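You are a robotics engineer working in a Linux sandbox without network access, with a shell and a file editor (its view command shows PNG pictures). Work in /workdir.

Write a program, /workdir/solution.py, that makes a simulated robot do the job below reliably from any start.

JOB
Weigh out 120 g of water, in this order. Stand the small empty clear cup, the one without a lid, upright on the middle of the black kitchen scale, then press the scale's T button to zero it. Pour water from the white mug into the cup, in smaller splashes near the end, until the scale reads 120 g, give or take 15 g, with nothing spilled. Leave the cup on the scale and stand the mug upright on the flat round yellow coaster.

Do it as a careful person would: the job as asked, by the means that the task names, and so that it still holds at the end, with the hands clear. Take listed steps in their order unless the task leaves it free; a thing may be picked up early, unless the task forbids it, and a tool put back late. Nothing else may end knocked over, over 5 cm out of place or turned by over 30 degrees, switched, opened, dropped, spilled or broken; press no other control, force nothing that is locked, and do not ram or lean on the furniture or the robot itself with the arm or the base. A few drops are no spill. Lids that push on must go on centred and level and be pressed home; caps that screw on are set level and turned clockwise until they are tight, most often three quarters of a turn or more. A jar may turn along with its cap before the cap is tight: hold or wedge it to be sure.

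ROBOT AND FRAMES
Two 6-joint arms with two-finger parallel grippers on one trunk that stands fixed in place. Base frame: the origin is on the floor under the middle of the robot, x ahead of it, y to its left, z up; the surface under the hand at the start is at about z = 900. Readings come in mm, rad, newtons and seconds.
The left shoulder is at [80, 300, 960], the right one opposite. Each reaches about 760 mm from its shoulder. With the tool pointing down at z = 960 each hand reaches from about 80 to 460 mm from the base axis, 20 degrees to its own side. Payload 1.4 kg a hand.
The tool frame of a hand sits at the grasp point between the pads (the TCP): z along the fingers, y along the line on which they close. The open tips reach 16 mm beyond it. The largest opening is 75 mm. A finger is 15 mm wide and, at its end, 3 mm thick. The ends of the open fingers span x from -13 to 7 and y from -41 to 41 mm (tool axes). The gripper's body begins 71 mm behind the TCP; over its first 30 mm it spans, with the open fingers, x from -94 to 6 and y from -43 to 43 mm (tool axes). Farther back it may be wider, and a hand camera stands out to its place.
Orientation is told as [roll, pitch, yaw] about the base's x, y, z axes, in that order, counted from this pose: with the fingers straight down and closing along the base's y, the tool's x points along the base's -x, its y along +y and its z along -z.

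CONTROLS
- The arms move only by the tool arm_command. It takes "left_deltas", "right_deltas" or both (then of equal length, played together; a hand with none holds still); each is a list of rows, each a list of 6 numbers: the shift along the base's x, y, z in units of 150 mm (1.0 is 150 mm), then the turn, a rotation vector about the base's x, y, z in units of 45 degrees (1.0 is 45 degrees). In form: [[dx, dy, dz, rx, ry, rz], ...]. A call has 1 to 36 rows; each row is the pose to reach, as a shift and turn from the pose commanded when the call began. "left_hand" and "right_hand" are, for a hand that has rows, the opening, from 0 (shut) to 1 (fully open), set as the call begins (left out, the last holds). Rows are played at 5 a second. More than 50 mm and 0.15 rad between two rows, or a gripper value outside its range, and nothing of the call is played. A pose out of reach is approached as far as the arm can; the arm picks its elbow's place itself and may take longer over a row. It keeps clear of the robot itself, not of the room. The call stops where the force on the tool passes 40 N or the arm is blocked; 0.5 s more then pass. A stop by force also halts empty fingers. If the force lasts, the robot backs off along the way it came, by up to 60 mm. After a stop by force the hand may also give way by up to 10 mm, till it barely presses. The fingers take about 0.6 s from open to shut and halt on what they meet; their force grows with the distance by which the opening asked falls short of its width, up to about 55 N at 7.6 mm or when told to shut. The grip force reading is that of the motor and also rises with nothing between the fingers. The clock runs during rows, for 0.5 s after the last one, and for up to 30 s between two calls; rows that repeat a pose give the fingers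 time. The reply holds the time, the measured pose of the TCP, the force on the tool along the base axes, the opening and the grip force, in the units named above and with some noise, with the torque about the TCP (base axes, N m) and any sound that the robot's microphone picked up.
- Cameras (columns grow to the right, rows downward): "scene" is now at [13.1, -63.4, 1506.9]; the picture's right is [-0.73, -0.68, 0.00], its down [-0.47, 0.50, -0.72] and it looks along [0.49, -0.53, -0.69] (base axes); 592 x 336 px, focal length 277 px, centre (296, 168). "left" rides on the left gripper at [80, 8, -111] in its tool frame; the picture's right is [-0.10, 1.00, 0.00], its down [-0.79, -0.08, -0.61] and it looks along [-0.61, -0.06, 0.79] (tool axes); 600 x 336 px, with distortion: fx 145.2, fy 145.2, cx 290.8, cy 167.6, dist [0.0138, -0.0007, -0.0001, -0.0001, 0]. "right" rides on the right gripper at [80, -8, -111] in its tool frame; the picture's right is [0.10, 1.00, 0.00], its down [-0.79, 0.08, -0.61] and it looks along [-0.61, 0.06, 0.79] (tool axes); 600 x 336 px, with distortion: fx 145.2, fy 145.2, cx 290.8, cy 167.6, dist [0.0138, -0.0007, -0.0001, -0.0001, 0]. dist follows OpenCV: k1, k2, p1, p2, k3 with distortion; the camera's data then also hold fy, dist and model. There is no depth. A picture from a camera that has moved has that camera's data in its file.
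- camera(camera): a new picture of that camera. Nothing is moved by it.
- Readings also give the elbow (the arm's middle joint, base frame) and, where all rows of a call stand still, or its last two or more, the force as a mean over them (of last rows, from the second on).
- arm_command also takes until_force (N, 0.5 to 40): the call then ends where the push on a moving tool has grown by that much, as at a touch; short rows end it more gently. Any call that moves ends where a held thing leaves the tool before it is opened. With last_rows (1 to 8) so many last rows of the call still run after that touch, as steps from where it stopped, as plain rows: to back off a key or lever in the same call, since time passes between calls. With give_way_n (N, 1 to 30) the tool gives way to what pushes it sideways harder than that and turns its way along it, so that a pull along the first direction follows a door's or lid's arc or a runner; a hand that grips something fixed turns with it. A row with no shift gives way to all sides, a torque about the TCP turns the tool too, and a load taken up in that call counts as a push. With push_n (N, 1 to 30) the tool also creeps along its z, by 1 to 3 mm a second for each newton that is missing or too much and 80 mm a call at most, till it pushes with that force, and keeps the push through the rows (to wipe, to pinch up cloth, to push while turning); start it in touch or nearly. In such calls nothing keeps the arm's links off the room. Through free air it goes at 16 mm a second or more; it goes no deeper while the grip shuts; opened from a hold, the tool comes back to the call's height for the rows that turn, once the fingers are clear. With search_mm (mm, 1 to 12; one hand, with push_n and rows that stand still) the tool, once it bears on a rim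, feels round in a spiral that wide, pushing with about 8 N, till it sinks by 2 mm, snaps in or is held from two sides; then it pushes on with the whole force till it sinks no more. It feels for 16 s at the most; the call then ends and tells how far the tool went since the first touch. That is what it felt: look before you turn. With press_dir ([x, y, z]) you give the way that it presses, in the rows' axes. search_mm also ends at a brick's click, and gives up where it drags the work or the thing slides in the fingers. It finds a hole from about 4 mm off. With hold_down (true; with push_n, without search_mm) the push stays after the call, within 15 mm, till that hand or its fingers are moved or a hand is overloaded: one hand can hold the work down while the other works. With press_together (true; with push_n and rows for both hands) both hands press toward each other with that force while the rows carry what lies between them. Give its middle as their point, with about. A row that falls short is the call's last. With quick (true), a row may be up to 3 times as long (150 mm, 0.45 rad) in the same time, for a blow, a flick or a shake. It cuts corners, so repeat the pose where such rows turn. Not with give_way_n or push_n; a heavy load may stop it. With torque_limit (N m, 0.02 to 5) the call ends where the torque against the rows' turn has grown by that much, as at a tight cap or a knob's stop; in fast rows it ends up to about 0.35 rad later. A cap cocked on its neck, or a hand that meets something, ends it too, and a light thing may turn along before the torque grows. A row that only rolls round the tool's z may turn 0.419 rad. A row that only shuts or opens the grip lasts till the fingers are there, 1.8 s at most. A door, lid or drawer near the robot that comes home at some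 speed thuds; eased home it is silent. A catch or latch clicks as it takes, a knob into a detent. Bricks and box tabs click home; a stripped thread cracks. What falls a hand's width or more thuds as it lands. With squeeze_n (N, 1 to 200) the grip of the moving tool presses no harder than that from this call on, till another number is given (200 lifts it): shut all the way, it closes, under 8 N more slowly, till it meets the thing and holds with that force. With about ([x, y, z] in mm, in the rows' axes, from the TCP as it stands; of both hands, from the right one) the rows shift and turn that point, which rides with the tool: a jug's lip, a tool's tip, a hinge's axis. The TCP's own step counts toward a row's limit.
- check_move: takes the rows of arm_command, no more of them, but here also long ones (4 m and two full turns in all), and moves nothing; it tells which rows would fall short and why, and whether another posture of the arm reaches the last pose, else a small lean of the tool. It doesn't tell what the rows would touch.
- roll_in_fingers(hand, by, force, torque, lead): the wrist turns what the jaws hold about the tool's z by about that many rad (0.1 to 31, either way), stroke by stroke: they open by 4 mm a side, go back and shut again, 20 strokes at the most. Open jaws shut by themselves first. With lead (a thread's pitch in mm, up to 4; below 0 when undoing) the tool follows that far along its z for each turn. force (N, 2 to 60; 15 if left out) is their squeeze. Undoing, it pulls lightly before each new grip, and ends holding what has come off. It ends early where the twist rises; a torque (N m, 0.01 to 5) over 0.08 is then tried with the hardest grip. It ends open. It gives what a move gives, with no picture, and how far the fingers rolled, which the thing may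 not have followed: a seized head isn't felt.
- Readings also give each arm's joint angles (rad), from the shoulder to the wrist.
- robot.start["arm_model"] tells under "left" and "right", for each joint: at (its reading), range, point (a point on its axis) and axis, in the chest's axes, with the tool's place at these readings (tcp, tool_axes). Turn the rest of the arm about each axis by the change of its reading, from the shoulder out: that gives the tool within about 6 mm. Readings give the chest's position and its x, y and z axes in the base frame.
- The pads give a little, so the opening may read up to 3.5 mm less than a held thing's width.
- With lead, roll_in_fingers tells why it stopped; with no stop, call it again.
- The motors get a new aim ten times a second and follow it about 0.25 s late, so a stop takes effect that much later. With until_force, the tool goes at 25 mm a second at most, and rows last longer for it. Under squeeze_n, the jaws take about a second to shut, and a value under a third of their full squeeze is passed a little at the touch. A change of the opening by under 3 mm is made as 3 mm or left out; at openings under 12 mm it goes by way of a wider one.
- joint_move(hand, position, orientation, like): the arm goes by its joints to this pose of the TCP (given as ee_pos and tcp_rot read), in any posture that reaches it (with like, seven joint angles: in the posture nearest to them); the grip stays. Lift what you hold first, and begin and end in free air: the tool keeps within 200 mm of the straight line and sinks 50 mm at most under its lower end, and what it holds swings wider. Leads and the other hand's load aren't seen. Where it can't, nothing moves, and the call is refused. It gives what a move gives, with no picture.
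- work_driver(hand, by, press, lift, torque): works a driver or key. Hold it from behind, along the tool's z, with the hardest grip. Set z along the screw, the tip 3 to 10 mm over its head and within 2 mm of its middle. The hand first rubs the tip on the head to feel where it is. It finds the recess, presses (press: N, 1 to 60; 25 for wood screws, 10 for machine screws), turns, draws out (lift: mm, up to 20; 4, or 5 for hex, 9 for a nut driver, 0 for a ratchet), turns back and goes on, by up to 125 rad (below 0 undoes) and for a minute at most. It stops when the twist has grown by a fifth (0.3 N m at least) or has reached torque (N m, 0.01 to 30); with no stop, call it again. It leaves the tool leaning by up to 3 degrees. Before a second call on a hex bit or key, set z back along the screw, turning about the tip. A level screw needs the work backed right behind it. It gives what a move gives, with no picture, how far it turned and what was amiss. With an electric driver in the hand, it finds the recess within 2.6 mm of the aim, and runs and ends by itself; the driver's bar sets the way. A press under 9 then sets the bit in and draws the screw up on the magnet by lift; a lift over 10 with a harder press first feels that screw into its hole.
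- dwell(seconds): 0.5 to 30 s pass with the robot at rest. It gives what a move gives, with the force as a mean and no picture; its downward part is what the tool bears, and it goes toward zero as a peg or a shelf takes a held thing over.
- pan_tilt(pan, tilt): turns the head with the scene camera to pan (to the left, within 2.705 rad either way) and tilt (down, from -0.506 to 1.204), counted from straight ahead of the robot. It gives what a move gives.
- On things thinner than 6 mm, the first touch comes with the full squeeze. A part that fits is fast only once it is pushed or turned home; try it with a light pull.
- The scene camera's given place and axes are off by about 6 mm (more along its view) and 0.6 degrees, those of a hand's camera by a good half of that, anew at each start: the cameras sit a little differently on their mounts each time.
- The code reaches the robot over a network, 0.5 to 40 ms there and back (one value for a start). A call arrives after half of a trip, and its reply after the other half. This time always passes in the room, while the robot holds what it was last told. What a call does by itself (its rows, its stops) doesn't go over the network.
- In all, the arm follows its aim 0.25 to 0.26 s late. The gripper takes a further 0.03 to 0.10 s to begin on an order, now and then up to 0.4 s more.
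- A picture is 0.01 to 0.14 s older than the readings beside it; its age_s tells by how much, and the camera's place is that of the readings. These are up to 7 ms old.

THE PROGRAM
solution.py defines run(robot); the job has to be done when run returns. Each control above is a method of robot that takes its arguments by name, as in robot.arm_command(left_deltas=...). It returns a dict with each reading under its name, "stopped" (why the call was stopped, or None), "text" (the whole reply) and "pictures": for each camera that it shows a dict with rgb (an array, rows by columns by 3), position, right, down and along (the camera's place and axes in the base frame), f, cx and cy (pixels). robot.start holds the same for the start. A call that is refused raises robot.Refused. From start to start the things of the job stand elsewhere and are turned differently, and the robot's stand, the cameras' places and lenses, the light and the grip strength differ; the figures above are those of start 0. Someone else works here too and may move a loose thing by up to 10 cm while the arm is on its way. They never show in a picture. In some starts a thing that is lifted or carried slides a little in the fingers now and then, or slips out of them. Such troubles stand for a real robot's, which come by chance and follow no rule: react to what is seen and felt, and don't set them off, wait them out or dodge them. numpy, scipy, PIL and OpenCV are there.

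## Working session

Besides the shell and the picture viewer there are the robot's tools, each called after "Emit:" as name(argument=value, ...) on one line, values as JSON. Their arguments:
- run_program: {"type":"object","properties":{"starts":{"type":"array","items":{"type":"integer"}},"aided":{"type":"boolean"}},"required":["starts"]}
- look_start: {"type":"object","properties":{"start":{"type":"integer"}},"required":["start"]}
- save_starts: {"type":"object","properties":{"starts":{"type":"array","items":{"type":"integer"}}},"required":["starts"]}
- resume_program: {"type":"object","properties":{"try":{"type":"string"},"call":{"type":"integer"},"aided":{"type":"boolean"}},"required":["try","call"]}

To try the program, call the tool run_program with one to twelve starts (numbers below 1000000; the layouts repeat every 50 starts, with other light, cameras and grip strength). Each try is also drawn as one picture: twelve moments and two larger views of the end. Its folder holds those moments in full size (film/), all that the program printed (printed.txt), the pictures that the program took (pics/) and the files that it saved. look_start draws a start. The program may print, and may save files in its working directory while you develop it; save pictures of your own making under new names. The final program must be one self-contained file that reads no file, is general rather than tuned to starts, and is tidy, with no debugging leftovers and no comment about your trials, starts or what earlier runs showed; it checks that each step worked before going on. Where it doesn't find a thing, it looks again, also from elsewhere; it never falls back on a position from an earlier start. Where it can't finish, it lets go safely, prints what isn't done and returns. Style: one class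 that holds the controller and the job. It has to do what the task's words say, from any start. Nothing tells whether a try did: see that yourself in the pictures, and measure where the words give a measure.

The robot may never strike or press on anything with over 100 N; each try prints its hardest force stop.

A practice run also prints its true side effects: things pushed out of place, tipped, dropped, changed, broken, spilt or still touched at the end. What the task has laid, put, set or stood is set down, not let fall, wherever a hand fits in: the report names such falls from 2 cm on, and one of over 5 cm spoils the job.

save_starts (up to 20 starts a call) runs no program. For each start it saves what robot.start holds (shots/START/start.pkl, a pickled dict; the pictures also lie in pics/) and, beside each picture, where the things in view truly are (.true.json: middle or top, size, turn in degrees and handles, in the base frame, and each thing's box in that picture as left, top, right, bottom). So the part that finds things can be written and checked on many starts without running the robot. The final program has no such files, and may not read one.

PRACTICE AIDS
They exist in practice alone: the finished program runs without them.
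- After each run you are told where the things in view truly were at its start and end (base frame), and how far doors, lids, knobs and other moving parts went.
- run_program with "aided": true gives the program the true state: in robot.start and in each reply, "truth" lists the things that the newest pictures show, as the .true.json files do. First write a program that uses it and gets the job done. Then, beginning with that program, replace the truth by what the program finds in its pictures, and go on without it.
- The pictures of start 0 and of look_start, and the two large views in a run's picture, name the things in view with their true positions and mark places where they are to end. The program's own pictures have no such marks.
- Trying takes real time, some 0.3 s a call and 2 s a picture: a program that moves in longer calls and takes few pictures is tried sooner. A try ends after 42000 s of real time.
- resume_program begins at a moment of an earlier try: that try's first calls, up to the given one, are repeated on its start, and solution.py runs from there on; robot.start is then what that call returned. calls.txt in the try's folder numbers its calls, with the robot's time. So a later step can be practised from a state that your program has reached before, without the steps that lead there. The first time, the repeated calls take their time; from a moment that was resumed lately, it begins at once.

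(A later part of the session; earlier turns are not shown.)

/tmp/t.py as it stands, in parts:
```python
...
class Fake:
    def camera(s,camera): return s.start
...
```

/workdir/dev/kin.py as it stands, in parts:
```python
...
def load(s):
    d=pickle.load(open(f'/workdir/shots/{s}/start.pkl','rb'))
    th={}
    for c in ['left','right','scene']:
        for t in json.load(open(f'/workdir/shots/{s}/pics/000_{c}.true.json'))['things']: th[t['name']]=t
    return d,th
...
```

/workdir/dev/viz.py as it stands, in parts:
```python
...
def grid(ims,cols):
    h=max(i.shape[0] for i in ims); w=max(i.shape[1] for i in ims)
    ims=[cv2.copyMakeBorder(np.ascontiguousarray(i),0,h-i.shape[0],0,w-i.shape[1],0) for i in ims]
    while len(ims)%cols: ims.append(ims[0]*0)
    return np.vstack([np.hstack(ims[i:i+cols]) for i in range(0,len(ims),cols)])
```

```bash
cd /workdir && cat dev/p3.py
```

```text
    # ------------------------------------------------------------ picking and placing

    def headings(self, hand, place):
        return bearing(place - shoulder(hand)) + np.arange(-72, 73, 4)

    def visit_trouble(self, hand, tools, gap, **options):
        """The trouble of coming to tool poses, working there and lifting off."""
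        return np.max([self.trouble(hand, backed(tools, back, up), gap, **options)
                       for back, up in ((0, 0), (0, 18), (55, 25))], 0)

    def pick(self, name, hand, aim, stages, gap, width, squeeze):
        """Close in on a thing by stages (back, up), looking at each, and grip it; aim gives the pose to grip in."""
        for index, stage in enumerate(stages):
            pose = backed(aim(), *stage)
            if index:
                arrived = self.move(hand, pose, pace=0.6) and self.settle(hand, pose, 3)
            else:
                arrived = self.travel(hand, pose, squeeze_n=200, **{hand + "_hand": gap / OPEN})
            seen = arrived and self.look("scene", hand)[name]
            if seen and name == "mug" and not index:
                self.find_handle(self.views["scene"], self.views[hand])
            if not seen or self.trouble(hand, aim(), gap, touching=name) > 12:
                self.move(hand, backed(self.tool(hand), 30, 30))
                return False
        self.settle(hand, backed(aim(), *stages[-1]))
        if self.move(hand, aim(), pace=0.3) and self.settle(hand, aim(), 2):
            self.grip(hand, 0, squeeze, rows=7)
            if abs(self.gap(hand) - width) < 4 + width / 30:
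                self.picked_at[name] = self.pose(name)
                self.reset(name, self.pose(name), [0.06, 0.03, 0.05, 1.5, 2.5, 1.5], hand)
                return True
            self.grip(hand, gap, rows=4)
        self.move(hand, backed(self.tool(hand), *stages[-1]), backed(self.tool(hand), *stages[0]), pace=0.5)
        return False

    def holds(self, name):
        """Whether a thing is still in the fingers. If it is not, the hand opens and draws away."""
        hand = self.holder[name]
        if self.gap(hand) > (45 if name == "cup" else 1):
            return True
        self.let_go(name)
        return False

    def tool_for(self, name, pose):
        return pose @ inv(self.things[name])

    def lift(self, name, height):
        hand = self.holder[name]
        raised = backed(self.tool(hand), 0, height)
        self.move(hand, raised, pace=0.3)
        self.settle(hand, raised, 3)
        self.loosen(hand + " joints", JOINT_SAG * (name == "mug"))
        return self.review(name) is not None

    def review(self, name):
        """Look how a held thing sits, for it may have slid. Gives what look gives, or None if it is gone."""
        hand = self.holder[name]
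        if not self.holds(name):
            return None
        self.loosen(name, [0.01, 0.03, 0.01, 2, 0.3, 2])
        return self.look(hand, "scene", OTHER[hand])

    def set_down(self, name, spot, support=None, gap=OPEN, way_out=(55, 25)):
        """Stand a held thing at a pose, which is told in the axes of its support if it has one."""
        hand = self.holder[name]

        def tool_at(height):
            return self.tool_for(name, shift(z=height) @ (self.pose(support) @ spot if support else spot))

        for _ in range(4):
            arrived = self.travel(hand, tool_at(16), pace=0.45)
            seen = self.review(name)
            if seen is None:
                return False
            if arrived and seen.get(support) is not False:
                self.settle(hand, tool_at(8), 2)
                self.move(hand, tool_at(-1), pace=0.15)
                self.settle(hand, tool_at(-1), 3.5)
                self.let_go(name, gap, way_out)
                return True
            if support:
                self.travel(hand, self.tool_for(name, shift(z=CARRY_HEIGHT) @ self.picked_at[name]), pace=0.45)
                self.survey(support)
        raise RuntimeError(f"cannot set the {name} down")

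    def let_go(self, name, gap=OPEN, way_out=(55, 25)):
        hand, pose = self.holder[name], self.pose(name)
        floor = TABLE
        for support, top in (("scale", PAN[2]), ("coaster", COASTER_HEIGHT)):
            if distance_to(support, self.pose(support), vector(*pose[:2, 3], [TABLE + 1]))[0] == 0:
                floor = TABLE + top
        self.grip(hand, gap, rows=5)
        self.reset(name, upright((*pose[:2, 3], floor), bearing(pose[:3, 0])), [0, 0, 0.08, 5, 5, 0])
        self.loosen(hand + " joints", JOINT_SAG * (name == "mug"))
        self.move(hand, backed(self.tool(hand), *way_out), pace=0.4)
        self.move(hand, backed(self.tool(hand), 25, 35))

    def stands_on(self, name, support, middle, within):
        offset = place_of(inv(self.pose(support)) @ self.pose(name)) - middle
        return name not in self.holder and norm(offset[:2]) < within

    # ------------------------------------------------------------ the cup and the T button

    def plan_cup(self):
        """The hand, its grip on the cup, and the cup's pose on the scale when the tool heads along its x."""
        cup, scale, plans = place_of(self.pose("cup")), self.pose("scale"), []
        pan = apply(scale, PAN[None])[0]
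        for hand, (pitch, height), short in product(SIDE, ((52, 48), (57, 48), (63, 56), (69, 64), (74, 72)), (0, 8, 16)):
            grip = shift(z=height) @ pitched(pitch)
            picks = upright(cup, self.headings(hand, cup)) @ grip
            spots = upright(pan - short * unit((pan - shoulder(hand)) * [1, 1, 0]), self.headings(hand, pan))
            askew = np.linspace(-1.5, 1.5, len(picks)) ** 2
            there = self.visit_trouble(hand, picks, OPEN, touching="cup") + askew
            here = self.visit_trouble(hand, spots @ grip, OPEN, carrying="cup") + askew
            plans.append((there.min() + here.min() + short / 4 + pitch / 30, hand,
                          shift(*-cup) @ picks[there.argmin()], inv(scale) @ spots[here.argmin()]))
        return min(plans, key=lambda plan: plan[0])[1:]

    def stand_cup(self):
        for _ in range(6):
            if self.stands_on("cup", "scale", PAN, 24):
                return
            hand, grip, spot = self.plan_cup()
            self.things["cup"] = upright(place_of(self.pose("cup")), bearing(grip[:3, 2]))
            self.reset("cup", self.pose("cup"), [0, 0, 0, 6, 6, 0])
            self.look("scene")
            if (self.pick("cup", hand, lambda: shift(*place_of(self.pose("cup"))) @ grip,
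                          ((90, 110), (62, 30)), OPEN, 2 * CUP_RADIUS - 3, 8) and self.lift("cup", CARRY_HEIGHT)):
                self.set_down("cup", spot, "scale")
            self.park(hand)
            self.survey("scale", "cup")
        raise RuntimeError("cannot get the cup onto the scale")

    def plan_press(self):
        """The hand, and its pose in the scale's axes with the shut fingertips on the T button."""
        scale, plans = self.pose("scale"), []
        button = apply(scale, BUTTON[None])[0]
        for hand in SIDE:
            heading, pitch = combinations(self.headings(hand, button)[9:-9], np.arange(20, 53, 4))
            tools = upright(button, heading) @ pitched(pitch) @ shift(-2, 0, -15)
            cost = (self.visit_trouble(hand, tools, 0, touching="scale") + pitch / 20
                    + ((heading - heading.mean()) / 30) ** 2)
            plans.append((cost.min(), hand, inv(scale) @ tools[cost.argmin()]))
        return min(plans, key=lambda plan: plan[0])[1:]

    def tare(self):
        for depth in (9, 13, 18, 24, 30, 36):
            hand, press = self.plan_press()
            self.travel(hand, backed(self.pose("scale") @ press, 20, 50), squeeze_n=200, **{hand + "_hand": 0.0})
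            for height in (18, 7):
                seen = self.look("scene", hand)["scale"]
                if not seen:
                    break
                self.settle(hand, shift(z=height) @ self.pose("scale") @ press)
            if seen:
                self.move(hand, shift(z=-depth) @ self.pose("scale") @ press, pace=0.15)
                self.move(hand, shift(z=15) @ self.pose("scale") @ press, backed(self.pose("scale") @ press, 15, 60))
                self.wait(2.5)
                if 0 in (self.shown(hand), self.shown("scene")):
                    return self.park(hand)
            self.park(hand)
            self.survey("scale", "cup")
            if seen and self.shown("scene") == 0:
                return
            self.stand_cup()
        raise RuntimeError("the scale does not show 0 g")

    # ------------------------------------------------------------ the mug

    def plan_pour(self, hand, grip):
        """The trouble of pouring with this grip on the mug, and the best heading for it."""
        cup = place_of(self.pose("cup"))
        headings = self.headings(hand, cup)
        cost = np.max([self.trouble(hand, pouring(cup, headings, -SIDE[hand], tilt) @ grip, 12, carrying="mug")
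                       for tilt in (45, 72)], 0) + np.linspace(-2, 2, len(headings)) ** 2
        return cost.min(), headings[cost.argmin()]

    def plan_coaster(self, hand, grip):
        """The trouble of setting the mug on the coaster with this grip, and its best pose in the coaster's axes."""
        coaster = self.pose("coaster")
        middle = place_of(coaster) + COASTER_HEIGHT * UP
        heading, short = combinations(self.headings(hand, middle), (0, 5, 10))
        spots = upright(middle - short[:, None] * unit((middle - shoulder(hand)) * [1, 1, 0]), heading)
        cost = (self.visit_trouble(hand, spots @ grip, 45, carrying="mug") + short / 4
                + ((heading - heading.mean()) / 50) ** 2)
        return cost.min(), inv(coaster) @ spots[cost.argmin()]

    def plan_handle(self):
        """The hand and its grip on the handle that suit the pouring and the coaster best."""
        plans = []
        for hand, (pitch, raised) in product(SIDE, ((60, 0), (65, 3), (70, 8), (74, 12))):
            grip = shift(*HANDLE + raised * UP) @ pitched(pitch)
            cost = self.plan_pour(hand, grip)[0] + self.plan_coaster(hand, grip)[0] + pitch / 20
            plans.append((cost + self.handle_trouble(hand, grip, YAWS, 99).min(), hand, grip))
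        return min(plans, key=lambda plan: plan[0])[1:]

    def handle_trouble(self, hand, grip, yaws, cap=5):
        """The trouble of taking the handle, were the mug turned to these yaws where it stands."""
        place = place_of(self.pose("mug"))
        askew = wrap(yaws - bearing(place - shoulder(hand)))
        cost = self.visit_trouble(hand, upright(place, yaws) @ grip, 50, carrying="mug")
        return np.minimum(cost, cap) + (askew / 50) ** 2

    def turn_mug(self, hand, handle_grip):
        """Pinch the mug's rim at one side and turn it where it stands, to bring the handle within reach."""
        mug, plans = self.pose("mug"), []
        place, yaw = place_of(mug), bearing(mug[:3, 0])
        headings = self.headings(hand, place)
        turns = headings[None] - headings[:, None]
        after = np.interp((yaw + turns) % 360, YAWS, self.handle_trouble(hand, handle_grip, YAWS))
        for side, pitch in product((1, -1), (25, 35, 45, 52)):
            grips = upright(0 * UP, headings) @ shift(0, side * (MUG_BORE + 1), MUG_HEIGHT - 16) @ pitched(pitch)
            grips = grips @ shift(z=-12)
            cost = np.max([self.trouble(hand, shift(*place + up * UP) @ grips, 30, carrying="mug") for up in (0, 35)], 0)
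            on_handle = np.maximum(60 - abs(wrap(headings + side * 90 - yaw - 180)), 0) / 5
            total = (cost + on_handle)[:, None] + cost + after + pitch / 40
            first, last = np.unravel_index(total.argmin(), total.shape)
            plans.append((total.min(), grips[first], turns[first, last]))
        _, grip, angle = min(plans, key=lambda plan: plan[0])
        if (self.pick("mug", hand, lambda: shift(*place_of(self.pose("mug"))) @ grip, ((45, 75), (4, 34)), 30, 5.2, 40)
                and self.lift("mug", 16)):
            self.set_down("mug", self.picked_at["mug"] @ spin(z=angle), gap=26, way_out=(3, 38))

    def take_mug(self):
        """Get hold of the mug's handle."""
        for _ in range(8):
            self.survey("scale", "cup", "mug", "coaster")
            if self.in_mug is None:
                drop = water_line(self.prepare(self.snap("scene"), "mug"), self.pose("mug"))
                self.in_mug = water_under(0, -drop) if drop else None
            hand, grip = self.plan_handle()
            costs = self.handle_trouble(hand, grip, bearing(self.pose("mug")[:3, 0]) + YAWS)
            if costs[0] > costs.min() + 2:
                self.turn_mug(hand, grip)
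            elif self.pick("mug", hand, lambda: self.pose("mug") @ grip, ((75, 105), (42, 22)), 50, 10.5, 200):
                return hand
            self.park(hand)
        raise RuntimeError("cannot get hold of the mug")

    def watch(self, hand, others):
        """Bring a hand's camera to where it sees the display, the cup and the lip, clear of the other tool's poses."""
        lens = self.snap(hand)
        lens.pose = inv(self.read(hand)) @ lens.told
        lens.depth = cv2.erode(depth_map(lens, hand_bodies(0)), np.ones((17, 17), np.uint8), borderValue=0)
        scale = self.pose("scale")
        x, y, z, heading, pitch, roll = self.random.uniform((-260, -260, 100, -70, 5, -45),
                                                            (-40, 260, 230, 70, 60, 45), (30000, 6)).T
        eyes = apply(scale, vector(x, y, z))
        tools = (upright(eyes, heading + bearing(eyes - shoulder(hand))) @ pitched(pitch) @ spin(z=roll)
                 @ shift(*-place_of(lens.pose)))
        targets = np.vstack([apply(scale, DISPLAY + box((-12, 12), (-31, 31), (0,))),
                             place_of(self.pose("cup")) + box((-35, 35), (0,), (0, 85)),
                             place_of(self.pose("cup")) + box((-45, 45), (-45, 45), (165,))])
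        local = apply(inv(tools), targets)
        pixels = project(lens, local)
        area = abs(np.linalg.det(pixels[:, 1:3] - pixels[:, :1]))
        slant = unit(eyes - targets[:4].mean(0))[:, 2]
        cost = (~in_sight(lens, local) @ np.r_[[10] * 4, [0.8] * 8] + np.maximum(34 - np.sqrt(area), 0) / 2.5
                + 10 * np.maximum(0.6 - slant, 0) + 3 * (norm(place_of(tools - self.tool(hand)), axis=1) < 50))
        few = np.argsort(cost + 2 * posture(hand, tools).strain ** 2)[:4000]
        cost = cost[few] + self.trouble(hand, tools[few], 40, other=others) + self.trouble(
            hand, backed(tools[few], -15, -20), 40, other=others[-1:])
        self.travel(hand, tools[few[cost.argmin()]], within=8, squeeze_n=200, **{hand + "_hand": 0.0})
        self.look(hand)

    def read_weight(self, watcher, others):
        for _ in range(3):
            grams = self.weigh(watcher)
            if grams is not None:
                return grams
            self.watch(watcher, others)
        raise RuntimeError("cannot read the scale")

    def outflow(self, held, tilts):
        """The grams that leave a mug holding so much while it goes through tilts, a row each."""
        left = np.array(held, float)
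        for before, after in zip(tilts, tilts[1:]):
            for part_way in (0.125, 0.375, 0.625, 0.875):
                tilt = before + part_way * (after - before)
                head = np.maximum(left - water_under(tilt), 0) / (water_under(tilt, 4) - water_under(tilt)) * 4
                left = left - 0.05 * WEIR * head ** 2
        return held - left

    def plan_splash(self, grams):
        """Tilts, a row each, that pour so much in one brisk splash, since a slow trickle runs down the wall."""
        brim, rows = brim_tilt(self.in_mug), max(1, round(grams / 5))
        peaks = brim + np.arange(1, 25, 0.1)
        start = np.minimum(peaks, brim + 6)
        tilts = np.array([0 * peaks + brim - 4, 0.3 * start + 0.7 * (brim - 4), *np.linspace(start, peaks, rows + 1),
                          peaks - 7, 0 * peaks + brim_tilt(self.in_mug - grams) - 5])
        return tilts[:, abs(self.outflow(self.in_mug, tilts) - grams).argmin()]

    def pour(self):
        hand = self.take_mug()
        watcher, side = OTHER[hand], -SIDE[hand]
        heading = self.plan_pour(hand, inv(self.things["mug"]))[1]
        self.in_mug = self.in_mug or water_under(0, -25)

        def tool_at(tilt, back=0.0, room=5.0):
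            return self.tool_for("mug", pouring(place_of(self.pose("cup")), heading, side, tilt, back, room))

        others = np.array([self.tool(hand), tool_at(0, 70, 10), tool_at(45), tool_at(72)])
        self.watch(watcher, others)
        if not self.lift("mug", CARRY_HEIGHT):
            raise RuntimeError("the mug slipped")
        self.travel(hand, tool_at(0, 70, 10), pace=0.4)
        self.review("mug")
        tilt = brim_tilt(self.in_mug) - 12
        self.move(hand, *tool_at(np.linspace(0, tilt, 6), np.linspace(70, 10, 6), 12), pace=0.5)
        self.settle(hand, tool_at(tilt, 10, 12), 3)
        grams = self.read_weight(watcher, others)
        for _ in range(12):
            if grams >= TARGET - 7:
                break
            self.review("mug")
            self.settle(hand, tool_at(tilt))
            tilts = self.plan_splash(max(0.65 * (TARGET - grams), min(TARGET - grams, 14)))
            self.splash(hand, tool_at, tilts)
            tilt, before = tilts[-1], grams
            self.wait(1.0)
            grams = self.read_weight(watcher, others)
            amounts = self.in_mug + np.arange(-40, 60)
            held = amounts[(abs(self.outflow(amounts, tilts) - (grams - before)) + 0.02 * abs(amounts - self.in_mug)).argmin()]
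            self.in_mug = held - (grams - before)
        self.move(hand, *tool_at(np.linspace(tilt, 0, 6), np.linspace(0, 70, 6), 10), pace=0.5)

    def splash(self, hand, tool_at, tilts):
        self.move(hand, tool_at(tilts[0]), pace=0.3)
        self.play(hand, [self.as_read(hand, tool) for tool in tool_at(tilts[1:])])

    def stand_mug(self):
        for _ in range(4):
            hand = self.holder.get("mug") or self.take_mug()
            if self.pose("mug")[2, 3] > TABLE + 20 or self.lift("mug", CARRY_HEIGHT):
                self.set_down("mug", self.plan_coaster(hand, inv(self.things["mug"]))[1], "coaster", 50)
            self.park(hand)
            self.park(OTHER[hand])
            self.survey("mug")
            if self.stands_on("mug", "coaster", 0, 18):
                return
        raise RuntimeError("cannot get the mug onto the coaster")

    def run(self):
        self.get_ready()
        self.stand_cup()
        self.tare()
        self.pour()
        self.stand_mug()


def run(robot):
    WaterWeigher(robot).run()
```

```bash
cd /workdir && cat dev/wrap.py dev/dry.py dev/sum.sh dev/ov.py dev/ed.py; ls runs; nproc; free -g
```

```text
# ================= DEV WRAPPER =================
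import pickle, traceback, time, sys
np.set_printoptions(precision=1,suppress=True,linewidth=220)
TN=dict(scale='kitchen scale',coaster='round coaster',mug='plastic mug',cup='rinsing cup')
_fit=fit_outline; LAST={}
def fit_outline(v,pose,shape,doubt,r):
    f=_fit(v,pose,shape,doubt,r); LAST['f']=f,pose; return f
class Proxy:
    def __init__(s,r): s.r=r; s.start=r.start; s.Refused=r.Refused; s.n=0; s.truth={}; s.fresh={}; s.t=0
    def __getattr__(s,k):
        def f(**kw):
            rep=getattr(s.r,k)(**kw); s.n+=1; s.t=rep.get('time_s',s.t)
            for t in rep.get('truth') or []: s.truth[t['name']]=t; s.fresh[t['name']]=s.t
            if k=='camera': s.rgb=rep['pictures'][kw['camera']]['rgb']
            if rep.get('stopped'): print('!!STOP',s.n,rep['stopped'])
            return rep
        return f
class Dev(WaterWeigher):
    def log(s,*a): print('%3d %5.1f'%(s.robot.n,s.robot.t),*a)
    def snap(s,c):
        v=super().snap(c); v.n=s.robot.n; v.im=cv2.resize(np.ascontiguousarray(s.robot.rgb[:,:,::-1]),None,fx=2,fy=2,interpolation=cv2.INTER_CUBIC); v.txt=''; return v
    def draw(s,v,ok):
        f,p=LAST['f']
        if f:
            uv=project(v,apply(p@screw(f.twist),np.vstack([e.points for e in f.edges])))
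            for q,h in zip(uv*2+.5,f.hits): cv2.circle(v.im,tuple(int(x) for x in q*16),18,((255,0,0) if ok else (255,255,0)) if h else (0,0,255),-1,cv2.LINE_AA,4)
        cv2.imwrite('o%03d_%s.jpg'%(v.n,v.camera),v.im if v.camera=='scene' else v.im[::-1,::-1],[cv2.IMWRITE_JPEG_QUALITY,80])
    def track(s,v,n):
        ok=super().track(v,n); f,p=LAST['f']; s.draw(v,ok)
        if f: v.txt+=' %s%s%d/%d'%(n[:2],{True:'+',False:'-',None:'?'}[ok],f.met*100,f.surprise)
        return ok
    def fit_fingers(s,v):
        super().fit_fingers(v); s.draw(v,True); v.txt+=' f%d%s'%(LAST['f'][0].hits.mean()*100,place_of(s.mount[v.camera]))
    def errs(s):
        T=s.robot.truth; out=''
        if 'kitchen scale' not in T or 'scale' not in s.things: return out
        off=np.array(T['kitchen scale']['centre'])-place_of(s.pose('scale'))-[0,0,9]
        for n,c in (('cup',(0,0,42.5)),('mug',(-19.5,0,55))):
            if n in s.things and s.robot.fresh.get(TN[n])==s.robot.t:
                P=s.pose(n); out+=' %s%s'%(n,np.round(apply(P,np.array([c]))[0]+off-T[TN[n]]['centre']).astype(int))
                if n in s.holder: out+=' tilt %.1f/%d'%(np.degrees(np.arccos(min(1,P[2,2]))),T[TN[n]]['tilt'])
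                if n=='mug' and P[2,2]>.95: out+=' yaw%+d'%wrap(bearing(P[:3,0])-180-T[TN[n]]['yaw'])
        return out
    def look(s,*c):
        r=super().look(*c); s.log('  look',' |'.join(k[0].upper()+s.views[k].txt for k in c),'  E',s.errs()); return r
    def settle(s,h,p,within=1.5):
        n=s.robot.n; r=super().settle(h,p,within); a,b=between(s.tool(h),p)
        if not r or max(norm(a),100*norm(b))>within: s.log('  settle',r,h,s.robot.n-n,a,np.degrees(b))
        return r
    def play(s,h,reads,**o):
        r=super().play(h,reads,**o)
        if not r: a,b=between(s.read(h),reads[-1]); s.log('!!short',h,a,np.degrees(b))
        return r
    def travel(s,h,g,*a,**k):
        s.log(' travel',h,place_of(g).round(),'az %d pitch %d strain %.2f'%(bearing(g[:3,2]),np.degrees(np.arccos(-g[2,2])),posture(h,g).strain))
        return super().travel(h,g,*a,**k)
    def let_go(s,n,*a,**k):
        t=s.robot.truth.get(TN[n]); s.log('let_go',n,t and (t['centre'],t['tilt'],t['foot_top_z']),s.reading[s.holder[n]+'_ft_force'])
        return super().let_go(n,*a,**k)
    def shown(s,c):
        r=super().shown(c); s.log('  shown',c,r); return r
def _traced(name):
    def f(s,*a,**k):
        r=getattr(WaterWeigher,name)(s,*a,**k)
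        s.log(name,[x for x in a if isinstance(x,(str,int,float))],'->',r,{'survey':lambda:s.views['scene'].txt+s.errs(),'pick':lambda:'gap %.1f'%s.gap(a[1])+s.errs(),'plan_splash':lambda:'in_mug %.0f'%s.in_mug,'find':lambda:r and place_of(s.pose(a[1]))}.get(name,str)()); return r
    setattr(Dev,name,f)
for _n in 'survey find pick set_down tare turn_mug plan_splash read_weight'.split(): _traced(_n)
#VARIANT
def run(robot):
    t=time.process_time(); w=Dev(Proxy(robot))
    try: w.run(); w.log('END')
    except Exception: print('!!EXC',traceback.format_exc()[-700:])
    print('cpu %.0f'%(time.process_time()-t),{h:np.degrees(e) for h,e in w.joint_error.items()}); print('\n'*2500)
def _dry(s,hand,tool_at,tilts,*a): s.dry=True
Dev.splash=_dry
_rw=Dev.read_weight
Dev.read_weight=lambda s,*a:_rw(s,*a)+120*hasattr(s,'dry')
#!/bin/bash
for d in /workdir/runs/$(printf %03d $1)_start*; do echo "== $(basename $d)"; grep -E "${2:-!!|Error|pick|let_go|settle False|END|find .*False|shown .* None|strain (1|0\.9)}" $d/printed.txt | cut -c1-${3:-170}; done
import sys,glob,cv2,numpy as np
from viz import grid
# ov.py COLS SCALE RUN_START:n,n,n ...
cols=int(sys.argv[1]); sc=float(sys.argv[2]); ims=[]
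for a in sys.argv[3:]:
    r,ns=a.split(':'); r,s=r.split('_')
    for n in ns.split(','):
        f=glob.glob(f'/workdir/runs/{int(r):03d}_start{s}/o{int(n):03d}_*')[0]; im=cv2.imread(f)
        im=cv2.resize(im[170:470,400:850],(840,560),interpolation=cv2.INTER_CUBIC) if 'scene' in f else im[112:,180:1020]
        im=cv2.resize(im,None,fx=sc,fy=sc,interpolation=cv2.INTER_AREA); cv2.putText(im,s+':'+n,(3,16),0,0.6,(255,0,255),2); ims.append(im)
cv2.imwrite('/tmp/m.png',grid(ims,cols))
def ed(f,*pairs):
    f='/workdir/dev/'+f+'.py'; s=open(f).read()
    for a,b in zip(pairs[::2],pairs[1::2]):
        assert s.count(a)==1,(s.count(a),a)
        s=s.replace(a,b)
    open(f,'w').write(s)
def fn(f,text):
    """replace the def of the same name and indentation"""
    import re
    f='/workdir/dev/'+f+'.py'; s=open(f).read(); text=text.strip('\n')+'\n'
    m=re.match(r'( *)def (\w+)\(',text); ind,name=m.groups()
    m=re.search(r'^%sdef %s\(.*\n(?:(?:%s +.*)?\n)*'%(ind,name,ind),s,re.M); assert m,name
    old=m.group(0); tail='\n'*(len(old)-len(old.rstrip('\n'))-1)
    open(f,'w').write(s[:m.start()]+text+tail+s[m.end():])
004_start4
005_start4
006_start59
006_start61
006_start72
006_start80
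008_start4
009_start4
010_start4
011_start4
011_start9
012_start0
012_start17
012_start30
012_start42
012_start5
012_start9
2
               total        used        free      shared  buff/cache   available
Mem:               3           0           3           0           0           3
Swap:              0           0           0
```

```bash
cd /workdir && grep -v '^$' runs/012_start0/printed.txt | cut -c1-200 | head -40; ls runs/012_start0 runs/012_start0/pics | head -60
```

```text
  1   0.8  travel left [ 253.  435. 1070.] az 34 pitch 29 strain 0.00
  4   4.5  travel right [  -9. -525. 1070.] az -106 pitch 29 strain 0.00
  8  11.0 find ['scale'] -> True [ 479.  -343.9  900. ]
  8  11.0 find ['coaster'] -> True [ 426.  -560.3  900. ]
  8  11.0 find ['mug'] -> False False
  8  11.0 find ['cup'] -> True [ 616.3 -284.3  900. ]
  8  11.0 survey ['scale'] -> None  sc+100/0 co+100/0 cu+77/0 cup[2 2 0]
 10  17.0 find ['mug'] -> False False
 12  18.9 find ['mug'] -> False False
 14  21.0 find ['mug'] -> False False
 16  23.5 find ['mug'] -> False False
 18  26.5 find ['mug'] -> False False
 20  29.7 find ['coaster'] -> False False
 20  29.7 find ['mug'] -> False False
!!EXC Traceback (most recent call last):
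  File "solution.py", line 1304, in run
    try: w.run(); w.log('END')
         ~~~~~^^
  File "solution.py", line 1220, in run
    self.get_ready()
    ~~~~~~~~~~~~~~^^
  File "solution.py", line 875, in get_ready
    self.survey(*SHAPES)
    ~~~~~~~~~~~^^^^^^^^^
  File "solution.py", line 1293, in f
    r=getattr(WaterWeigher,name)(s,*a,**k)
  File "solution.py", line 741, in survey
    raise RuntimeError("cannot find the " + ", ".join(sorted(missing)))
RuntimeError: cannot find the mug
cpu 11 {'left': array([0., 0., 0., 0., 0., 0.]), 'right': array([0., 0., 0., 0., 0., 0.])}
runs/012_start0:
calls.txt
film
film.png
o003_left.jpg
o006_right.jpg
o008_scene.jpg
o010_scene.jpg
o012_scene.jpg
o014_scene.jpg
o016_scene.jpg
o018_scene.jpg
o020_scene.jpg
pics
printed.txt
solution.py

runs/012_start0/pics:
000_left.json
000_left.png
000_right.json
000_right.png
000_scene.json
000_scene.png
003_left.json
003_left.png
007_right.json
007_right.png
009_scene.json
009_scene.png
012_scene.json
012_scene.png
014_scene.json
014_scene.png
016_scene.json
016_scene.png
018_scene.json
018_scene.png
020_scene.json
020_scene.png
022_scene.json
022_scene.png
```

```bash
cd /workdir && cat dev/dv.py; cat dev/sheet.py; cat dev/viz.py; cat py
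```

```text
import time,pickle,sys,glob
from viz import load,grid,loadpic
from p1 import *
np.set_printoptions(precision=1,suppress=True,linewidth=200)
TN=dict(scale='kitchen scale',coaster='round coaster',mug='plastic mug',cup='rinsing cup')
def true_pose(t,n):
    t=t[TN[n]]; yaw={'scale':t['yaw']+90,'mug':t['yaw']+180}.get(n,0)
    return upright([*t['centre'][:2],t['foot_top_z'][0]],yaw)@shift(19.5*(n=='mug'))
def overlay(v,img,pose,edges,hits=None,size=300,flip=False,label=''):
    uv=project(v,apply(pose,np.vstack([e.points for e in edges])))
    c=(uv.min(0)+uv.max(0))/2; w=max(np.ptp(uv,axis=0).max()*0.65,20); k=size/2/w*(-1 if flip else 1)
    M=np.array([[k,0,size/2-k*c[0]],[0,k,size/2-k*c[1]]])
    if img.ndim==2:
        im=cv2.warpAffine(img,M,(size,size),flags=cv2.INTER_CUBIC); im=np.uint8(np.clip(128+(im-np.median(im))*22,0,255)); im=np.dstack([im]*3)
    else: im=cv2.warpAffine(np.ascontiguousarray(img[:,:,::-1]),M,(size,size),flags=cv2.INTER_CUBIC)
    for i,p in enumerate(uv@M[:,:2].T+M[:,2]):
        cv2.circle(im,tuple(np.int32(p*16)),20,(255,0,0) if hits is None or hits[i] else (0,0,255),-1,cv2.LINE_AA,4)
    cv2.putText(im,label,(3,14),0,0.45,(0,0,0),3); cv2.putText(im,label,(3,14),0,0.45,(255,255,255),1)
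    return im
import sys,glob,os
from viz import *
D=glob.glob(f'/workdir/runs/{int(sys.argv[1]):03d}_*')[0]+'/pics/'
cols=int(sys.argv[2]); sc=float(sys.argv[3]); box=tuple(map(int,sys.argv[4].split(',')))
fs=sum([sorted(glob.glob(D+'*'+p+'*.png')) for p in sys.argv[5:]],[])
ims=[]
for f in fs:
    im=np.ascontiguousarray(tile(loadpic(f),box,sc,[], 'scene' not in f)); cv2.putText(im,os.path.basename(f)[:-4],(3,14),0,0.5,(255,0,255),1); ims.append(im)
cv2.imwrite('/tmp/m.png',grid(ims,cols))
import numpy as np, cv2, json, sys
sys.path.insert(0,'/workdir/dev')
from kin import *
np.set_printoptions(precision=2,suppress=True,linewidth=200)
def loadpic(f):
    c=json.load(open(f[:-4]+'.json')); c['rgb']=cv2.imread(f)[:,:,::-1].copy(); return c
def proj(c,P):
    P=np.asarray(P,float)-c['position']
    M=np.array([c['right'],c['down'],c['along']])
    q=P@M.T; x=q[...,0]/q[...,2]; y=q[...,1]/q[...,2]
    if 'dist' in c:
        k1,k2,p1,p2,k3=c['dist']; r=x*x+y*y; g=1+k1*r+k2*r*r+k3*r**3
        x,y=x*g+2*p1*x*y+p2*(r+2*x*x),y*g+p1*(r+2*y*y)+2*p2*x*y
    return np.stack([c['f']*x+c['cx'],c.get('fy',c['f'])*y+c['cy']],-1)
def ring(c,r,z,n=60):
    a=np.linspace(0,2*np.pi,n); return np.c_[c[0]+r*np.cos(a),c[1]+r*np.sin(a),np.full(n,z)]
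def tile(c,box,sc,curves=(),flip=False):
    x0,y0,x1,y1=box
    im=cv2.resize(c['rgb'][y0:y1,x0:x1,::-1],None,fx=sc,fy=sc,interpolation=cv2.INTER_CUBIC)
    for P in curves:
        uv=(proj(c,P)-[x0,y0])*sc-0.5
        cv2.polylines(im,[np.int32(uv*16)],False,(255,0,255),1,cv2.LINE_AA,4)
    return im[::-1,::-1] if flip else im
def grid(ims,cols):
    h=max(i.shape[0] for i in ims); w=max(i.shape[1] for i in ims)
    ims=[cv2.copyMakeBorder(np.ascontiguousarray(i),0,h-i.shape[0],0,w-i.shape[1],0) for i in ims]
    while len(ims)%cols: ims.append(ims[0]*0)
    return np.vstack([np.hstack(ims[i:i+cols]) for i in range(0,len(ims),cols)])
#!/bin/bash
rm -f /tmp/m.png
PYTHONPATH=/workdir/dev:/workdir:$PYTHONPATH exec python3 "$@"
```

View /workdir/runs/012_start0/o010_scene.jpg

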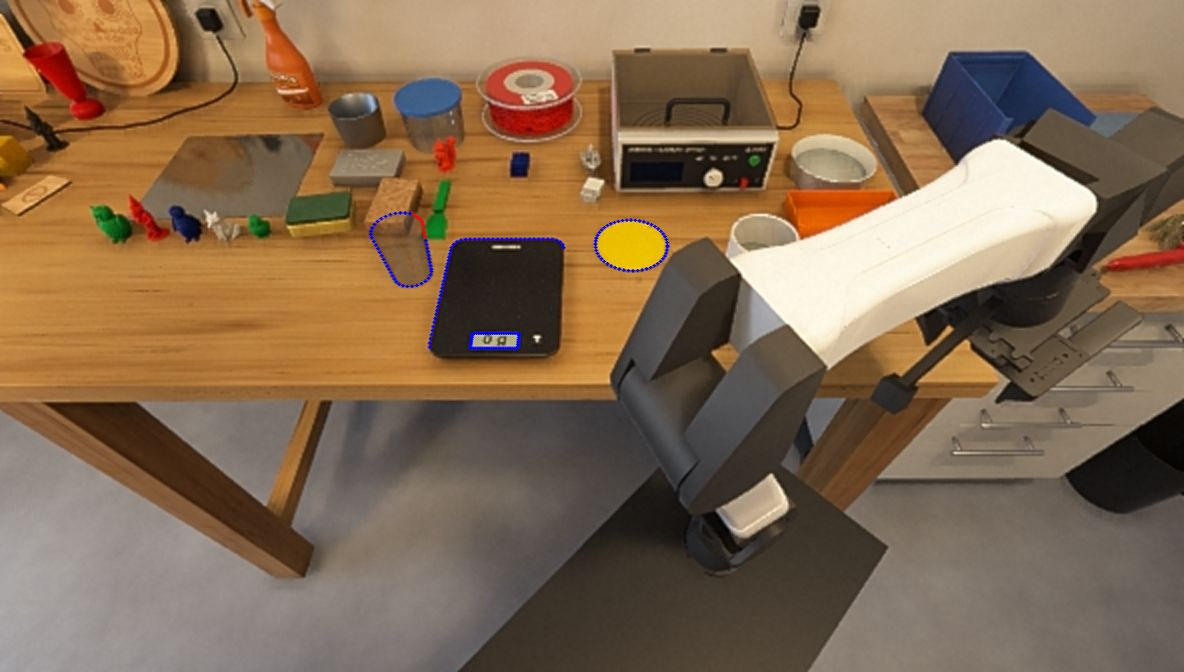

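```bash
cd /workdir && cat shots/0/pics/000_scene.true.json | head -c 1800; ls shots/0 shots/0/pics
```

```text
{"time_s": 0.0, "things": [{"name": "rinsing cup", "centre": [610.0, -288.0, 943.0], "size": [72.0, 70.0, 85.0], "yaw": -47.0, "tilt": 0, "foot_top_z": [900.0, 985.0], "box": [178, 153, 210, 189]}, {"name": "kitchen scale pan", "top": [486.0, -359.0, 918.0], "size": [146.0, 140.0], "yaw": -135.0}, {"name": "kitchen scale tare button", "centre": [374.0, -325.0, 919.0], "handles": [[374.0, -325.0, 921.0]], "moves": "slides", "axis": [0.0, 0.0, -1.0], "now": -0.0, "shut_open": [0.0, 2.0], "box": [258, 213, 266, 219]}, {"name": "plastic mug", "centre": [228.0, -580.0, 955.0], "size": [121.0, 82.0, 110.0], "yaw": 116.0, "tilt": 0, "foot_top_z": [900.0, 1010.0], "handles": [[204.0, -532.0, 963.0]]}, {"name": "round coaster", "centre": [420.0, -556.0, 902.0], "size": [112.0, 112.0, 4.0], "yaw": 34.0, "tilt": 0, "foot_top_z": [900.0, 904.0], "box": [290, 157, 326, 179]}, {"name": "kitchen scale", "centre": [474.0, -346.0, 909.0], "size": [170.0, 220.0, 18.0], "yaw": -135.0, "tilt": 0, "foot_top_z": [900.0, 918.0], "box": [207, 164, 275, 226]}, {"name": "dryer heat dial", "centre": [404.0, -729.0, 944.0], "handles": [[402.0, -727.0, 944.0]], "moves": "turns", "axis": [0.71, -0.71, 0.0], "pivot": [414.0, -739.0, 944.0], "now": -45.0, "shut_open": [-45.0, 45.0]}, {"name": "dryer start button", "centre": [368.0, -781.0, 968.0], "handles": [[366.0, -779.0, 968.0]], "moves": "slides", "axis": [0.71, -0.71, 0.0], "now": -0.0, "shut_open": [0.0, 2.0]}, {"name": "dryer power switch", "centre": [372.0, -772.0, 928.0], "handles": [[371.0, -771.0, 928.0]], "moves": "slides", "axis": [-0.71, -0.71, 0.0], "now": 0.0, "shut_open": [0.0, 9.0]}, {"name": "cracked print", "centre": [546.0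, -599.0, 914.0], "size": [33.0, 30.0, 28.0], "yaw": -155.0, "tilt": 0, "foot_top_z": [900.0, 928.0], "box": shots/0:
pics
start.pkl

shots/0/pics:
000_left.json
000_left.png
000_left.true.json
000_right.json
000_right.png
000_right.true.json
000_scene.json
000_scene.png
000_scene.true.json
```

```bash
cd /workdir && ./py - <<'E'
import pickle
s=pickle.load(open('shots/0/start.pkl','rb'))
m=s['arm_model']['right']
print(m if not isinstance(m,dict) else {k:(v if k!='joints' else [(j['at'],j['range']) for j in v]) for k,v in m.items()})
for i in (0,50,100,42,92,4):
    s=pickle.load(open(f'shots/{i}/start.pkl','rb')); print(i,s['right_ee_pos'],s['left_ee_pos'],s['head pan, tilt'])
import json,glob
for i in (0,50,100,42,92):
    T={}
    for f in glob.glob(f'shots/{i}/pics/*.true.json'):
        for t in json.load(open(f))['things']: T[t['name']]=t
    print(i,[(n,T[n]['centre'][:2],T[n]['yaw']) for n in ('kitchen scale','round coaster','plastic mug','rinsing cup') if n in T])
E
grep -v '^$' runs/012_start42/printed.txt | cut -c1-210 | sed -n 8,50p
```

```text
{'at': [-0.63129, 0.02513, 0.0, 1.58511, 1.52873, 1.56382, -0.62954], 'range': [[-2.58309, 3.01942], [-1.53589, 2.05949], [0.0, 0.0], [0.03491, 3.05433], [-1.53589, 1.53589], [0.03491, 3.10669], [-2.05949, 2.05949]], 'point': [[60.0, -300.0, -40.9], [76.2, -311.8, 0.0], [76.2, -311.8, 0.0], [81.5, -315.7, 263.9], [281.1, -461.6, 314.2], [313.1, -485.0, 240.3], [281.4, -461.6, 204.9]], 'axis': [[0.0, 0.0, 1.0], [0.5902, 0.8072, 0.0], [0.0, 0.0, 0.0], [0.5902, 0.8072, 0.0], [0.5902, 0.8072, 0.0], [-0.8072, 0.5902, -0.0026], [0.0063, 0.0041, -1.0]], 'slides': [False, False, False, False, False, False, False], 'tcp': [238.2, -461.0, 73.6], 'tool_axes': [[-1.0, 0.0018, -0.0063], [0.0017, 1.0, 0.0041], [0.0063, 0.0041, -1.0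]]}
0 [238.1, -461.1, 1033.6] [303.3, 302.5, 1033.2] [-0.82, 0.761]
50 [238.1, -461.1, 1034.0] [303.1, 300.3, 1033.3] [-0.981, 0.916]
100 [238.3, -461.1, 1033.7] [303.0, 302.6, 1033.0] [-0.909, 0.618]
42 [398.9, -300.1, 884.6] [398.0, 300.0, 885.4] [-0.188, 0.559]
92 [398.8, -302.5, 884.4] [398.4, 299.5, 885.3] [0.051, 0.887]
4 [307.9, -300.4, 884.8] [306.4, 302.1, 884.9] [0.033, 0.705]
0 [('kitchen scale', [474.0, -346.0], -135.0), ('round coaster', [420.0, -556.0], 34.0), ('plastic mug', [228.0, -580.0], 116.0), ('rinsing cup', [610.0, -288.0], -47.0)]
50 [('kitchen scale', [474.0, -346.0], -135.0), ('round coaster', [420.0, -556.0], 34.0), ('plastic mug', [228.0, -580.0], 116.0), ('rinsing cup', [610.0, -288.0], -47.0)]
100 [('kitchen scale', [474.0, -346.0], -135.0), ('round coaster', [420.0, -556.0], 34.0), ('plastic mug', [228.0, -580.0], 116.0), ('rinsing cup', [610.0, -288.0], -47.0)]
42 [('kitchen scale', [730.0, -10.0], -90.0), ('round coaster', [823.0, -255.0], -60.0), ('plastic mug', [662.0, -161.0], -170.0), ('rinsing cup', [629.0, 184.0], 126.0)]
92 [('kitchen scale', [730.0, -10.0], -90.0), ('round coaster', [823.0, -255.0], -60.0), ('plastic mug', [662.0, -161.0], -170.0), ('rinsing cup', [629.0, 184.0], 126.0)]
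 10  20.2 find ['coaster'] -> True [ 818.6 -253.6  900. ]
 10  20.2 survey ['scale', 'coaster', 'mug', 'cup'] -> None  sc+100/1 co+100/0 mu+94/0 cu+94/0 cup[2 1 0] mug[ 4 -1  0] yaw-1
 11  20.2   look S sc+100/0 co+100/0 mu+95/0 cu+96/0   E  cup[2 2 0] mug[ 4 -1  0] yaw+0
 11  20.2  travel left [ 533.  206. 1082.] az -11 pitch 74 strain 0.00
 15  26.9   look S sc+100/0 co+100/0 mu+95/0 cu+97/0 |L f46[ 1.5  0.2 -1. ] sc+81/2 co-48/0 mu+67/0 cu+70/6   E  cup[-1  0  0] mug[ 2 -1  0] yaw+0
 19  30.2   look S sc+100/0 co+100/0 mu+94/0 cu+100/0 |L f50[ 1.6  0.7 -2.6] sc+69/0 co-10/0 mu-49/0 cu+70/0   E  cup[-1  0  0] mug[ 2 -1  0] yaw+0
 25  40.1 pick ['cup', 'left', 75.0, 67.0, 8] -> True gap 70.3 cup[-1  1  0] tilt 0.0/0 mug[ 2 -1  0] yaw+0
 30  43.4   look L sc+73/0 co+70/0 mu-47/0 cu+69/0 |S sc+100/0 co+100/0 mu+94/0 cu+100/0 |R f38[0.6 3.4 2.1]   E  cup[-2  1 -1] tilt 0.5/0 mug[ 2 -1  0] yaw+0
 30  43.4  travel left [ 727.   -2. 1008.] az -20 pitch 74 strain 1.07
 37  53.2   look L sc+83/3 co+55/0 mu-35/4 cu+52/0 |S sc+100/0 co+100/0 mu+94/0 cu?25/0 |R f40[0.6 3.7 1.7]   E  cup[ 6  3 -1] tilt 1.2/1 mug[ 2 -1  0] yaw+0
 42  59.4   settle False left 5 [ 1.8 -0.7 14.1] [-0.9 -1.9 -0.1]
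 43  61.0 let_go cup ([728.0, -7.0, 961.0], 0, [918.0, 1003.0]) [0.4, -0.8, -0.4]
 46  65.8 set_down ['cup', 'scale'] -> True 
 46  65.8  travel left [ 179.  503. 1070.] az 59 pitch 30 strain 0.00
 48  72.6 survey ['scale', 'cup'] -> None  sc+100/0 co+100/0 mu+94/0 cu+77/0 cup[3 1 0] mug[ 2 -1  0] yaw+0
 48  72.6  travel right [609. -74. 982.] az 22 pitch 52 strain 0.00
 52  80.8   look S sc+100/0 cu+76/0 |R sc+70/2 co+69/1 mu+66/1 cu-32/0   E  cup[2 1 0] mug[ 2 -2  0] yaw+0
 57  87.3   settle True right 5 [0.  0.4 2. ] [ 0.1 -0.1 -0. ]
 59  87.3   look S sc+100/0 cu+76/0 |R sc+73/1 co+52/0 mu-35/1 cu?36/0   E  cup[2 1 0] mug[ 1 -1  0] yaw+0
 64  93.2   settle True right 5 [ 0.  -0.1  1.9] [-0.1 -0.1  0.1]
 68  99.6   shown right 25
 69  99.6   shown scene None
 69  99.6  travel right [ 176. -504. 1070.] az -60 pitch 29 strain 0.00
 71 106.3 survey ['scale', 'cup'] -> None  sc+100/0 co+100/0 mu+92/0 cu+77/0 cup[1 1 0] mug[ 1 -1  0] yaw+0
 72 106.3   shown scene None
 72 106.3  travel right [609. -74. 982.] az 22 pitch 51 strain 0.00
 76 114.4   look S sc+100/0 cu+81/0 |R sc+82/0 co+76/0 mu+53/1 cu-30/0   E  cup[1 1 0] mug[ 0 -1  0] yaw+0
 80 117.5   look S sc+100/0 cu+78/0 |R sc+73/0 co?50/0 mu+53/0 cu?23/0   E  cup[1 1 0] mug[ 0 -1  0] yaw+0
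 86 126.5   shown right 25
 87 126.5   shown scene None
 87 126.5  travel right [ 176. -504. 1070.] az -60 pitch 29 strain 0.00
 89 133.3 survey ['scale', 'cup'] -> None  sc+100/0 co+100/0 mu+94/0 cu+77/0 cup[1 0 0] mug[ 0 -1  0] yaw+0
 90 133.3   shown scene None
 90 133.3  travel right [610. -74. 982.] az 22 pitch 51 strain 0.00
 93 140.0   look S sc+100/0 cu+78/0 |R sc+84/0 co+76/0 mu+60/0 cu-30/0   E  cup[0 1 0] mug[-1 -1  0] yaw+0
 98 146.6   settle True right 5 [-0.1  0.   2.3] [ 0.1 -0.1 -0.2]
100 146.6   look S sc+100/0 cu+83/0 |R sc+72/0 co+60/0 mu-45/0 cu+43/0   E  cup[0 1 0] mug[-1 -1  0] yaw+0
107 157.0   shown right 25
108 157.0   shown scene None
108 157.0  travel right [ 176. -504. 1070.] az -60 pitch 29 strain 0.00
110 163.7 survey ['scale', 'cup'] -> None  sc+100/0 co+100/0 mu+95/0 cu+77/0 cup[1 0 0] mug[ 0 -1  0] yaw+0
111 163.7   shown scene None
111 163.7  travel right [610. -74. 982.] az 22 pitch 51 strain 0.00
```

```bash
cd /workdir && sed -n 60,72p runs/012_start42/calls.txt | cut -c1-260; ls runs/012_start42/film; ./py dev/ov.py 2 0.7 12_42:58,59,68,100
```

```text
60 88.7 s arm_command
61 89.8 s arm_command
62 91.0 s arm_command
63 92.1 s arm_command
64 93.2 s arm_command
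65 95.0 s arm_command
66 96.5 s arm_command
67 99.6 s dwell
68 99.6 s camera
69 99.8 s camera
70 106.3 s arm_command
71 106.3 s camera
72 106.5 s camera
00_0s.png
01_21s.png
02_44s.png
03_81s.png
04_106s.png
05_127s.png
06_157s.png
07_188s.png
08_209s.png
09_228s.png
10_248s.png
11_254s.pngTraceback (most recent call last):
  File "/workdir/dev/ov.py", line 8, in <module>
    f=glob.glob(f'/workdir/runs/{int(r):03d}_start{s}/o{int(n):03d}_*')[0]; im=cv2.imread(f)
      ~~~~~~~~~~~~~~~~~~~~~~~~~~~~~~~~~~~~~~~~~~~~~~~~~~~~~~~~~~~~~~~~~^^^
IndexError: list index out of range
```

View /tmp/m.png

```text
The path /tmp/m.png does not exist. Please provide a valid path.
```

```bash
cd /workdir && ls runs/012_start42/o0[5-9]* runs/012_start42/o10*| xargs -n1 basename | tr '\n' ' '; ./py - <<'E'
import cv2,numpy as np
from viz import grid
D='runs/012_start42/'
ims=[cv2.imread(D+'film/'+f) for f in ('03_81s.png','07_188s.png')]
print(ims[0].shape)
ims+=[cv2.resize(cv2.imread(D+'o059_right.jpg'),None,fx=.6,fy=.6),cv2.resize(cv2.imread(D+'o058_scene.jpg')[100:400,400:900],None,fx=1.35,fy=1.35)]
cv2.imwrite('/tmp/m.png',grid(ims,2))
E
```

```text
o051_scene.jpg o052_right.jpg o058_scene.jpg o059_right.jpg o071_scene.jpg o075_scene.jpg o076_right.jpg o079_scene.jpg o080_right.jpg o089_scene.jpg o092_scene.jpg o093_right.jpg o099_scene.jpg o100_right.jpg (400, 640, 3)
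```

View /tmp/m.png

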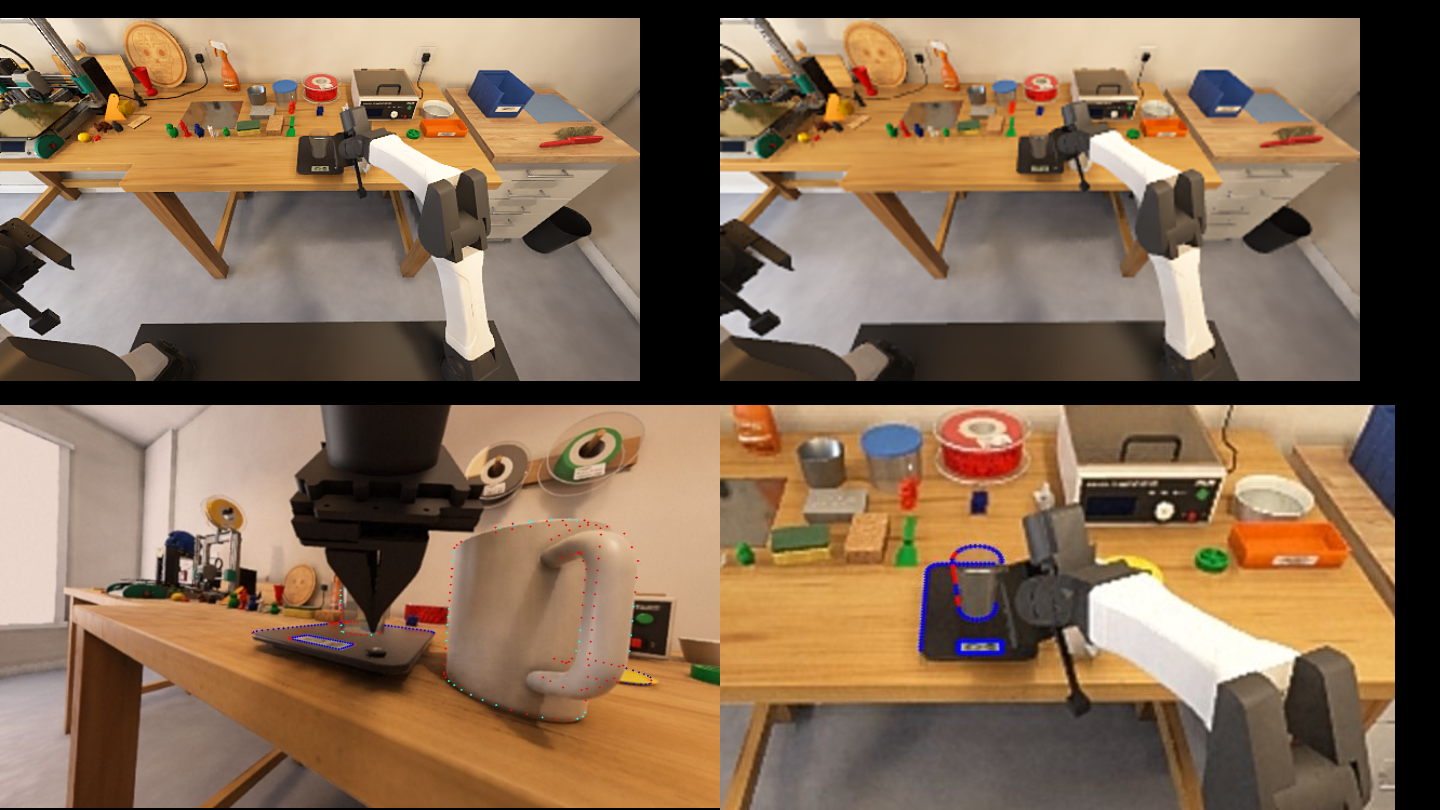

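```bash
cd /workdir && cat > solution.py <<'E'
import numpy as np
def run(robot):
    s=robot.start
    for k in ('right_ee_pos','right_tcp_rot','right_ft_force','right_moment','right_joint angles'): print(k,s[k])
    robot.camera(camera='right')
    for i in range(3):
        r=robot.arm_command(right_deltas=[[0,0,-k*2/150,0,0,0] for k in (1,2,3,3)])
        print([r[k] for k in ('right_ee_pos','right_tcp_rot','right_ft_force','right_moment','right_joint angles')]); print(r['text'][-300:])
    robot.camera(camera='right')
E
```

```text
(no output)
```

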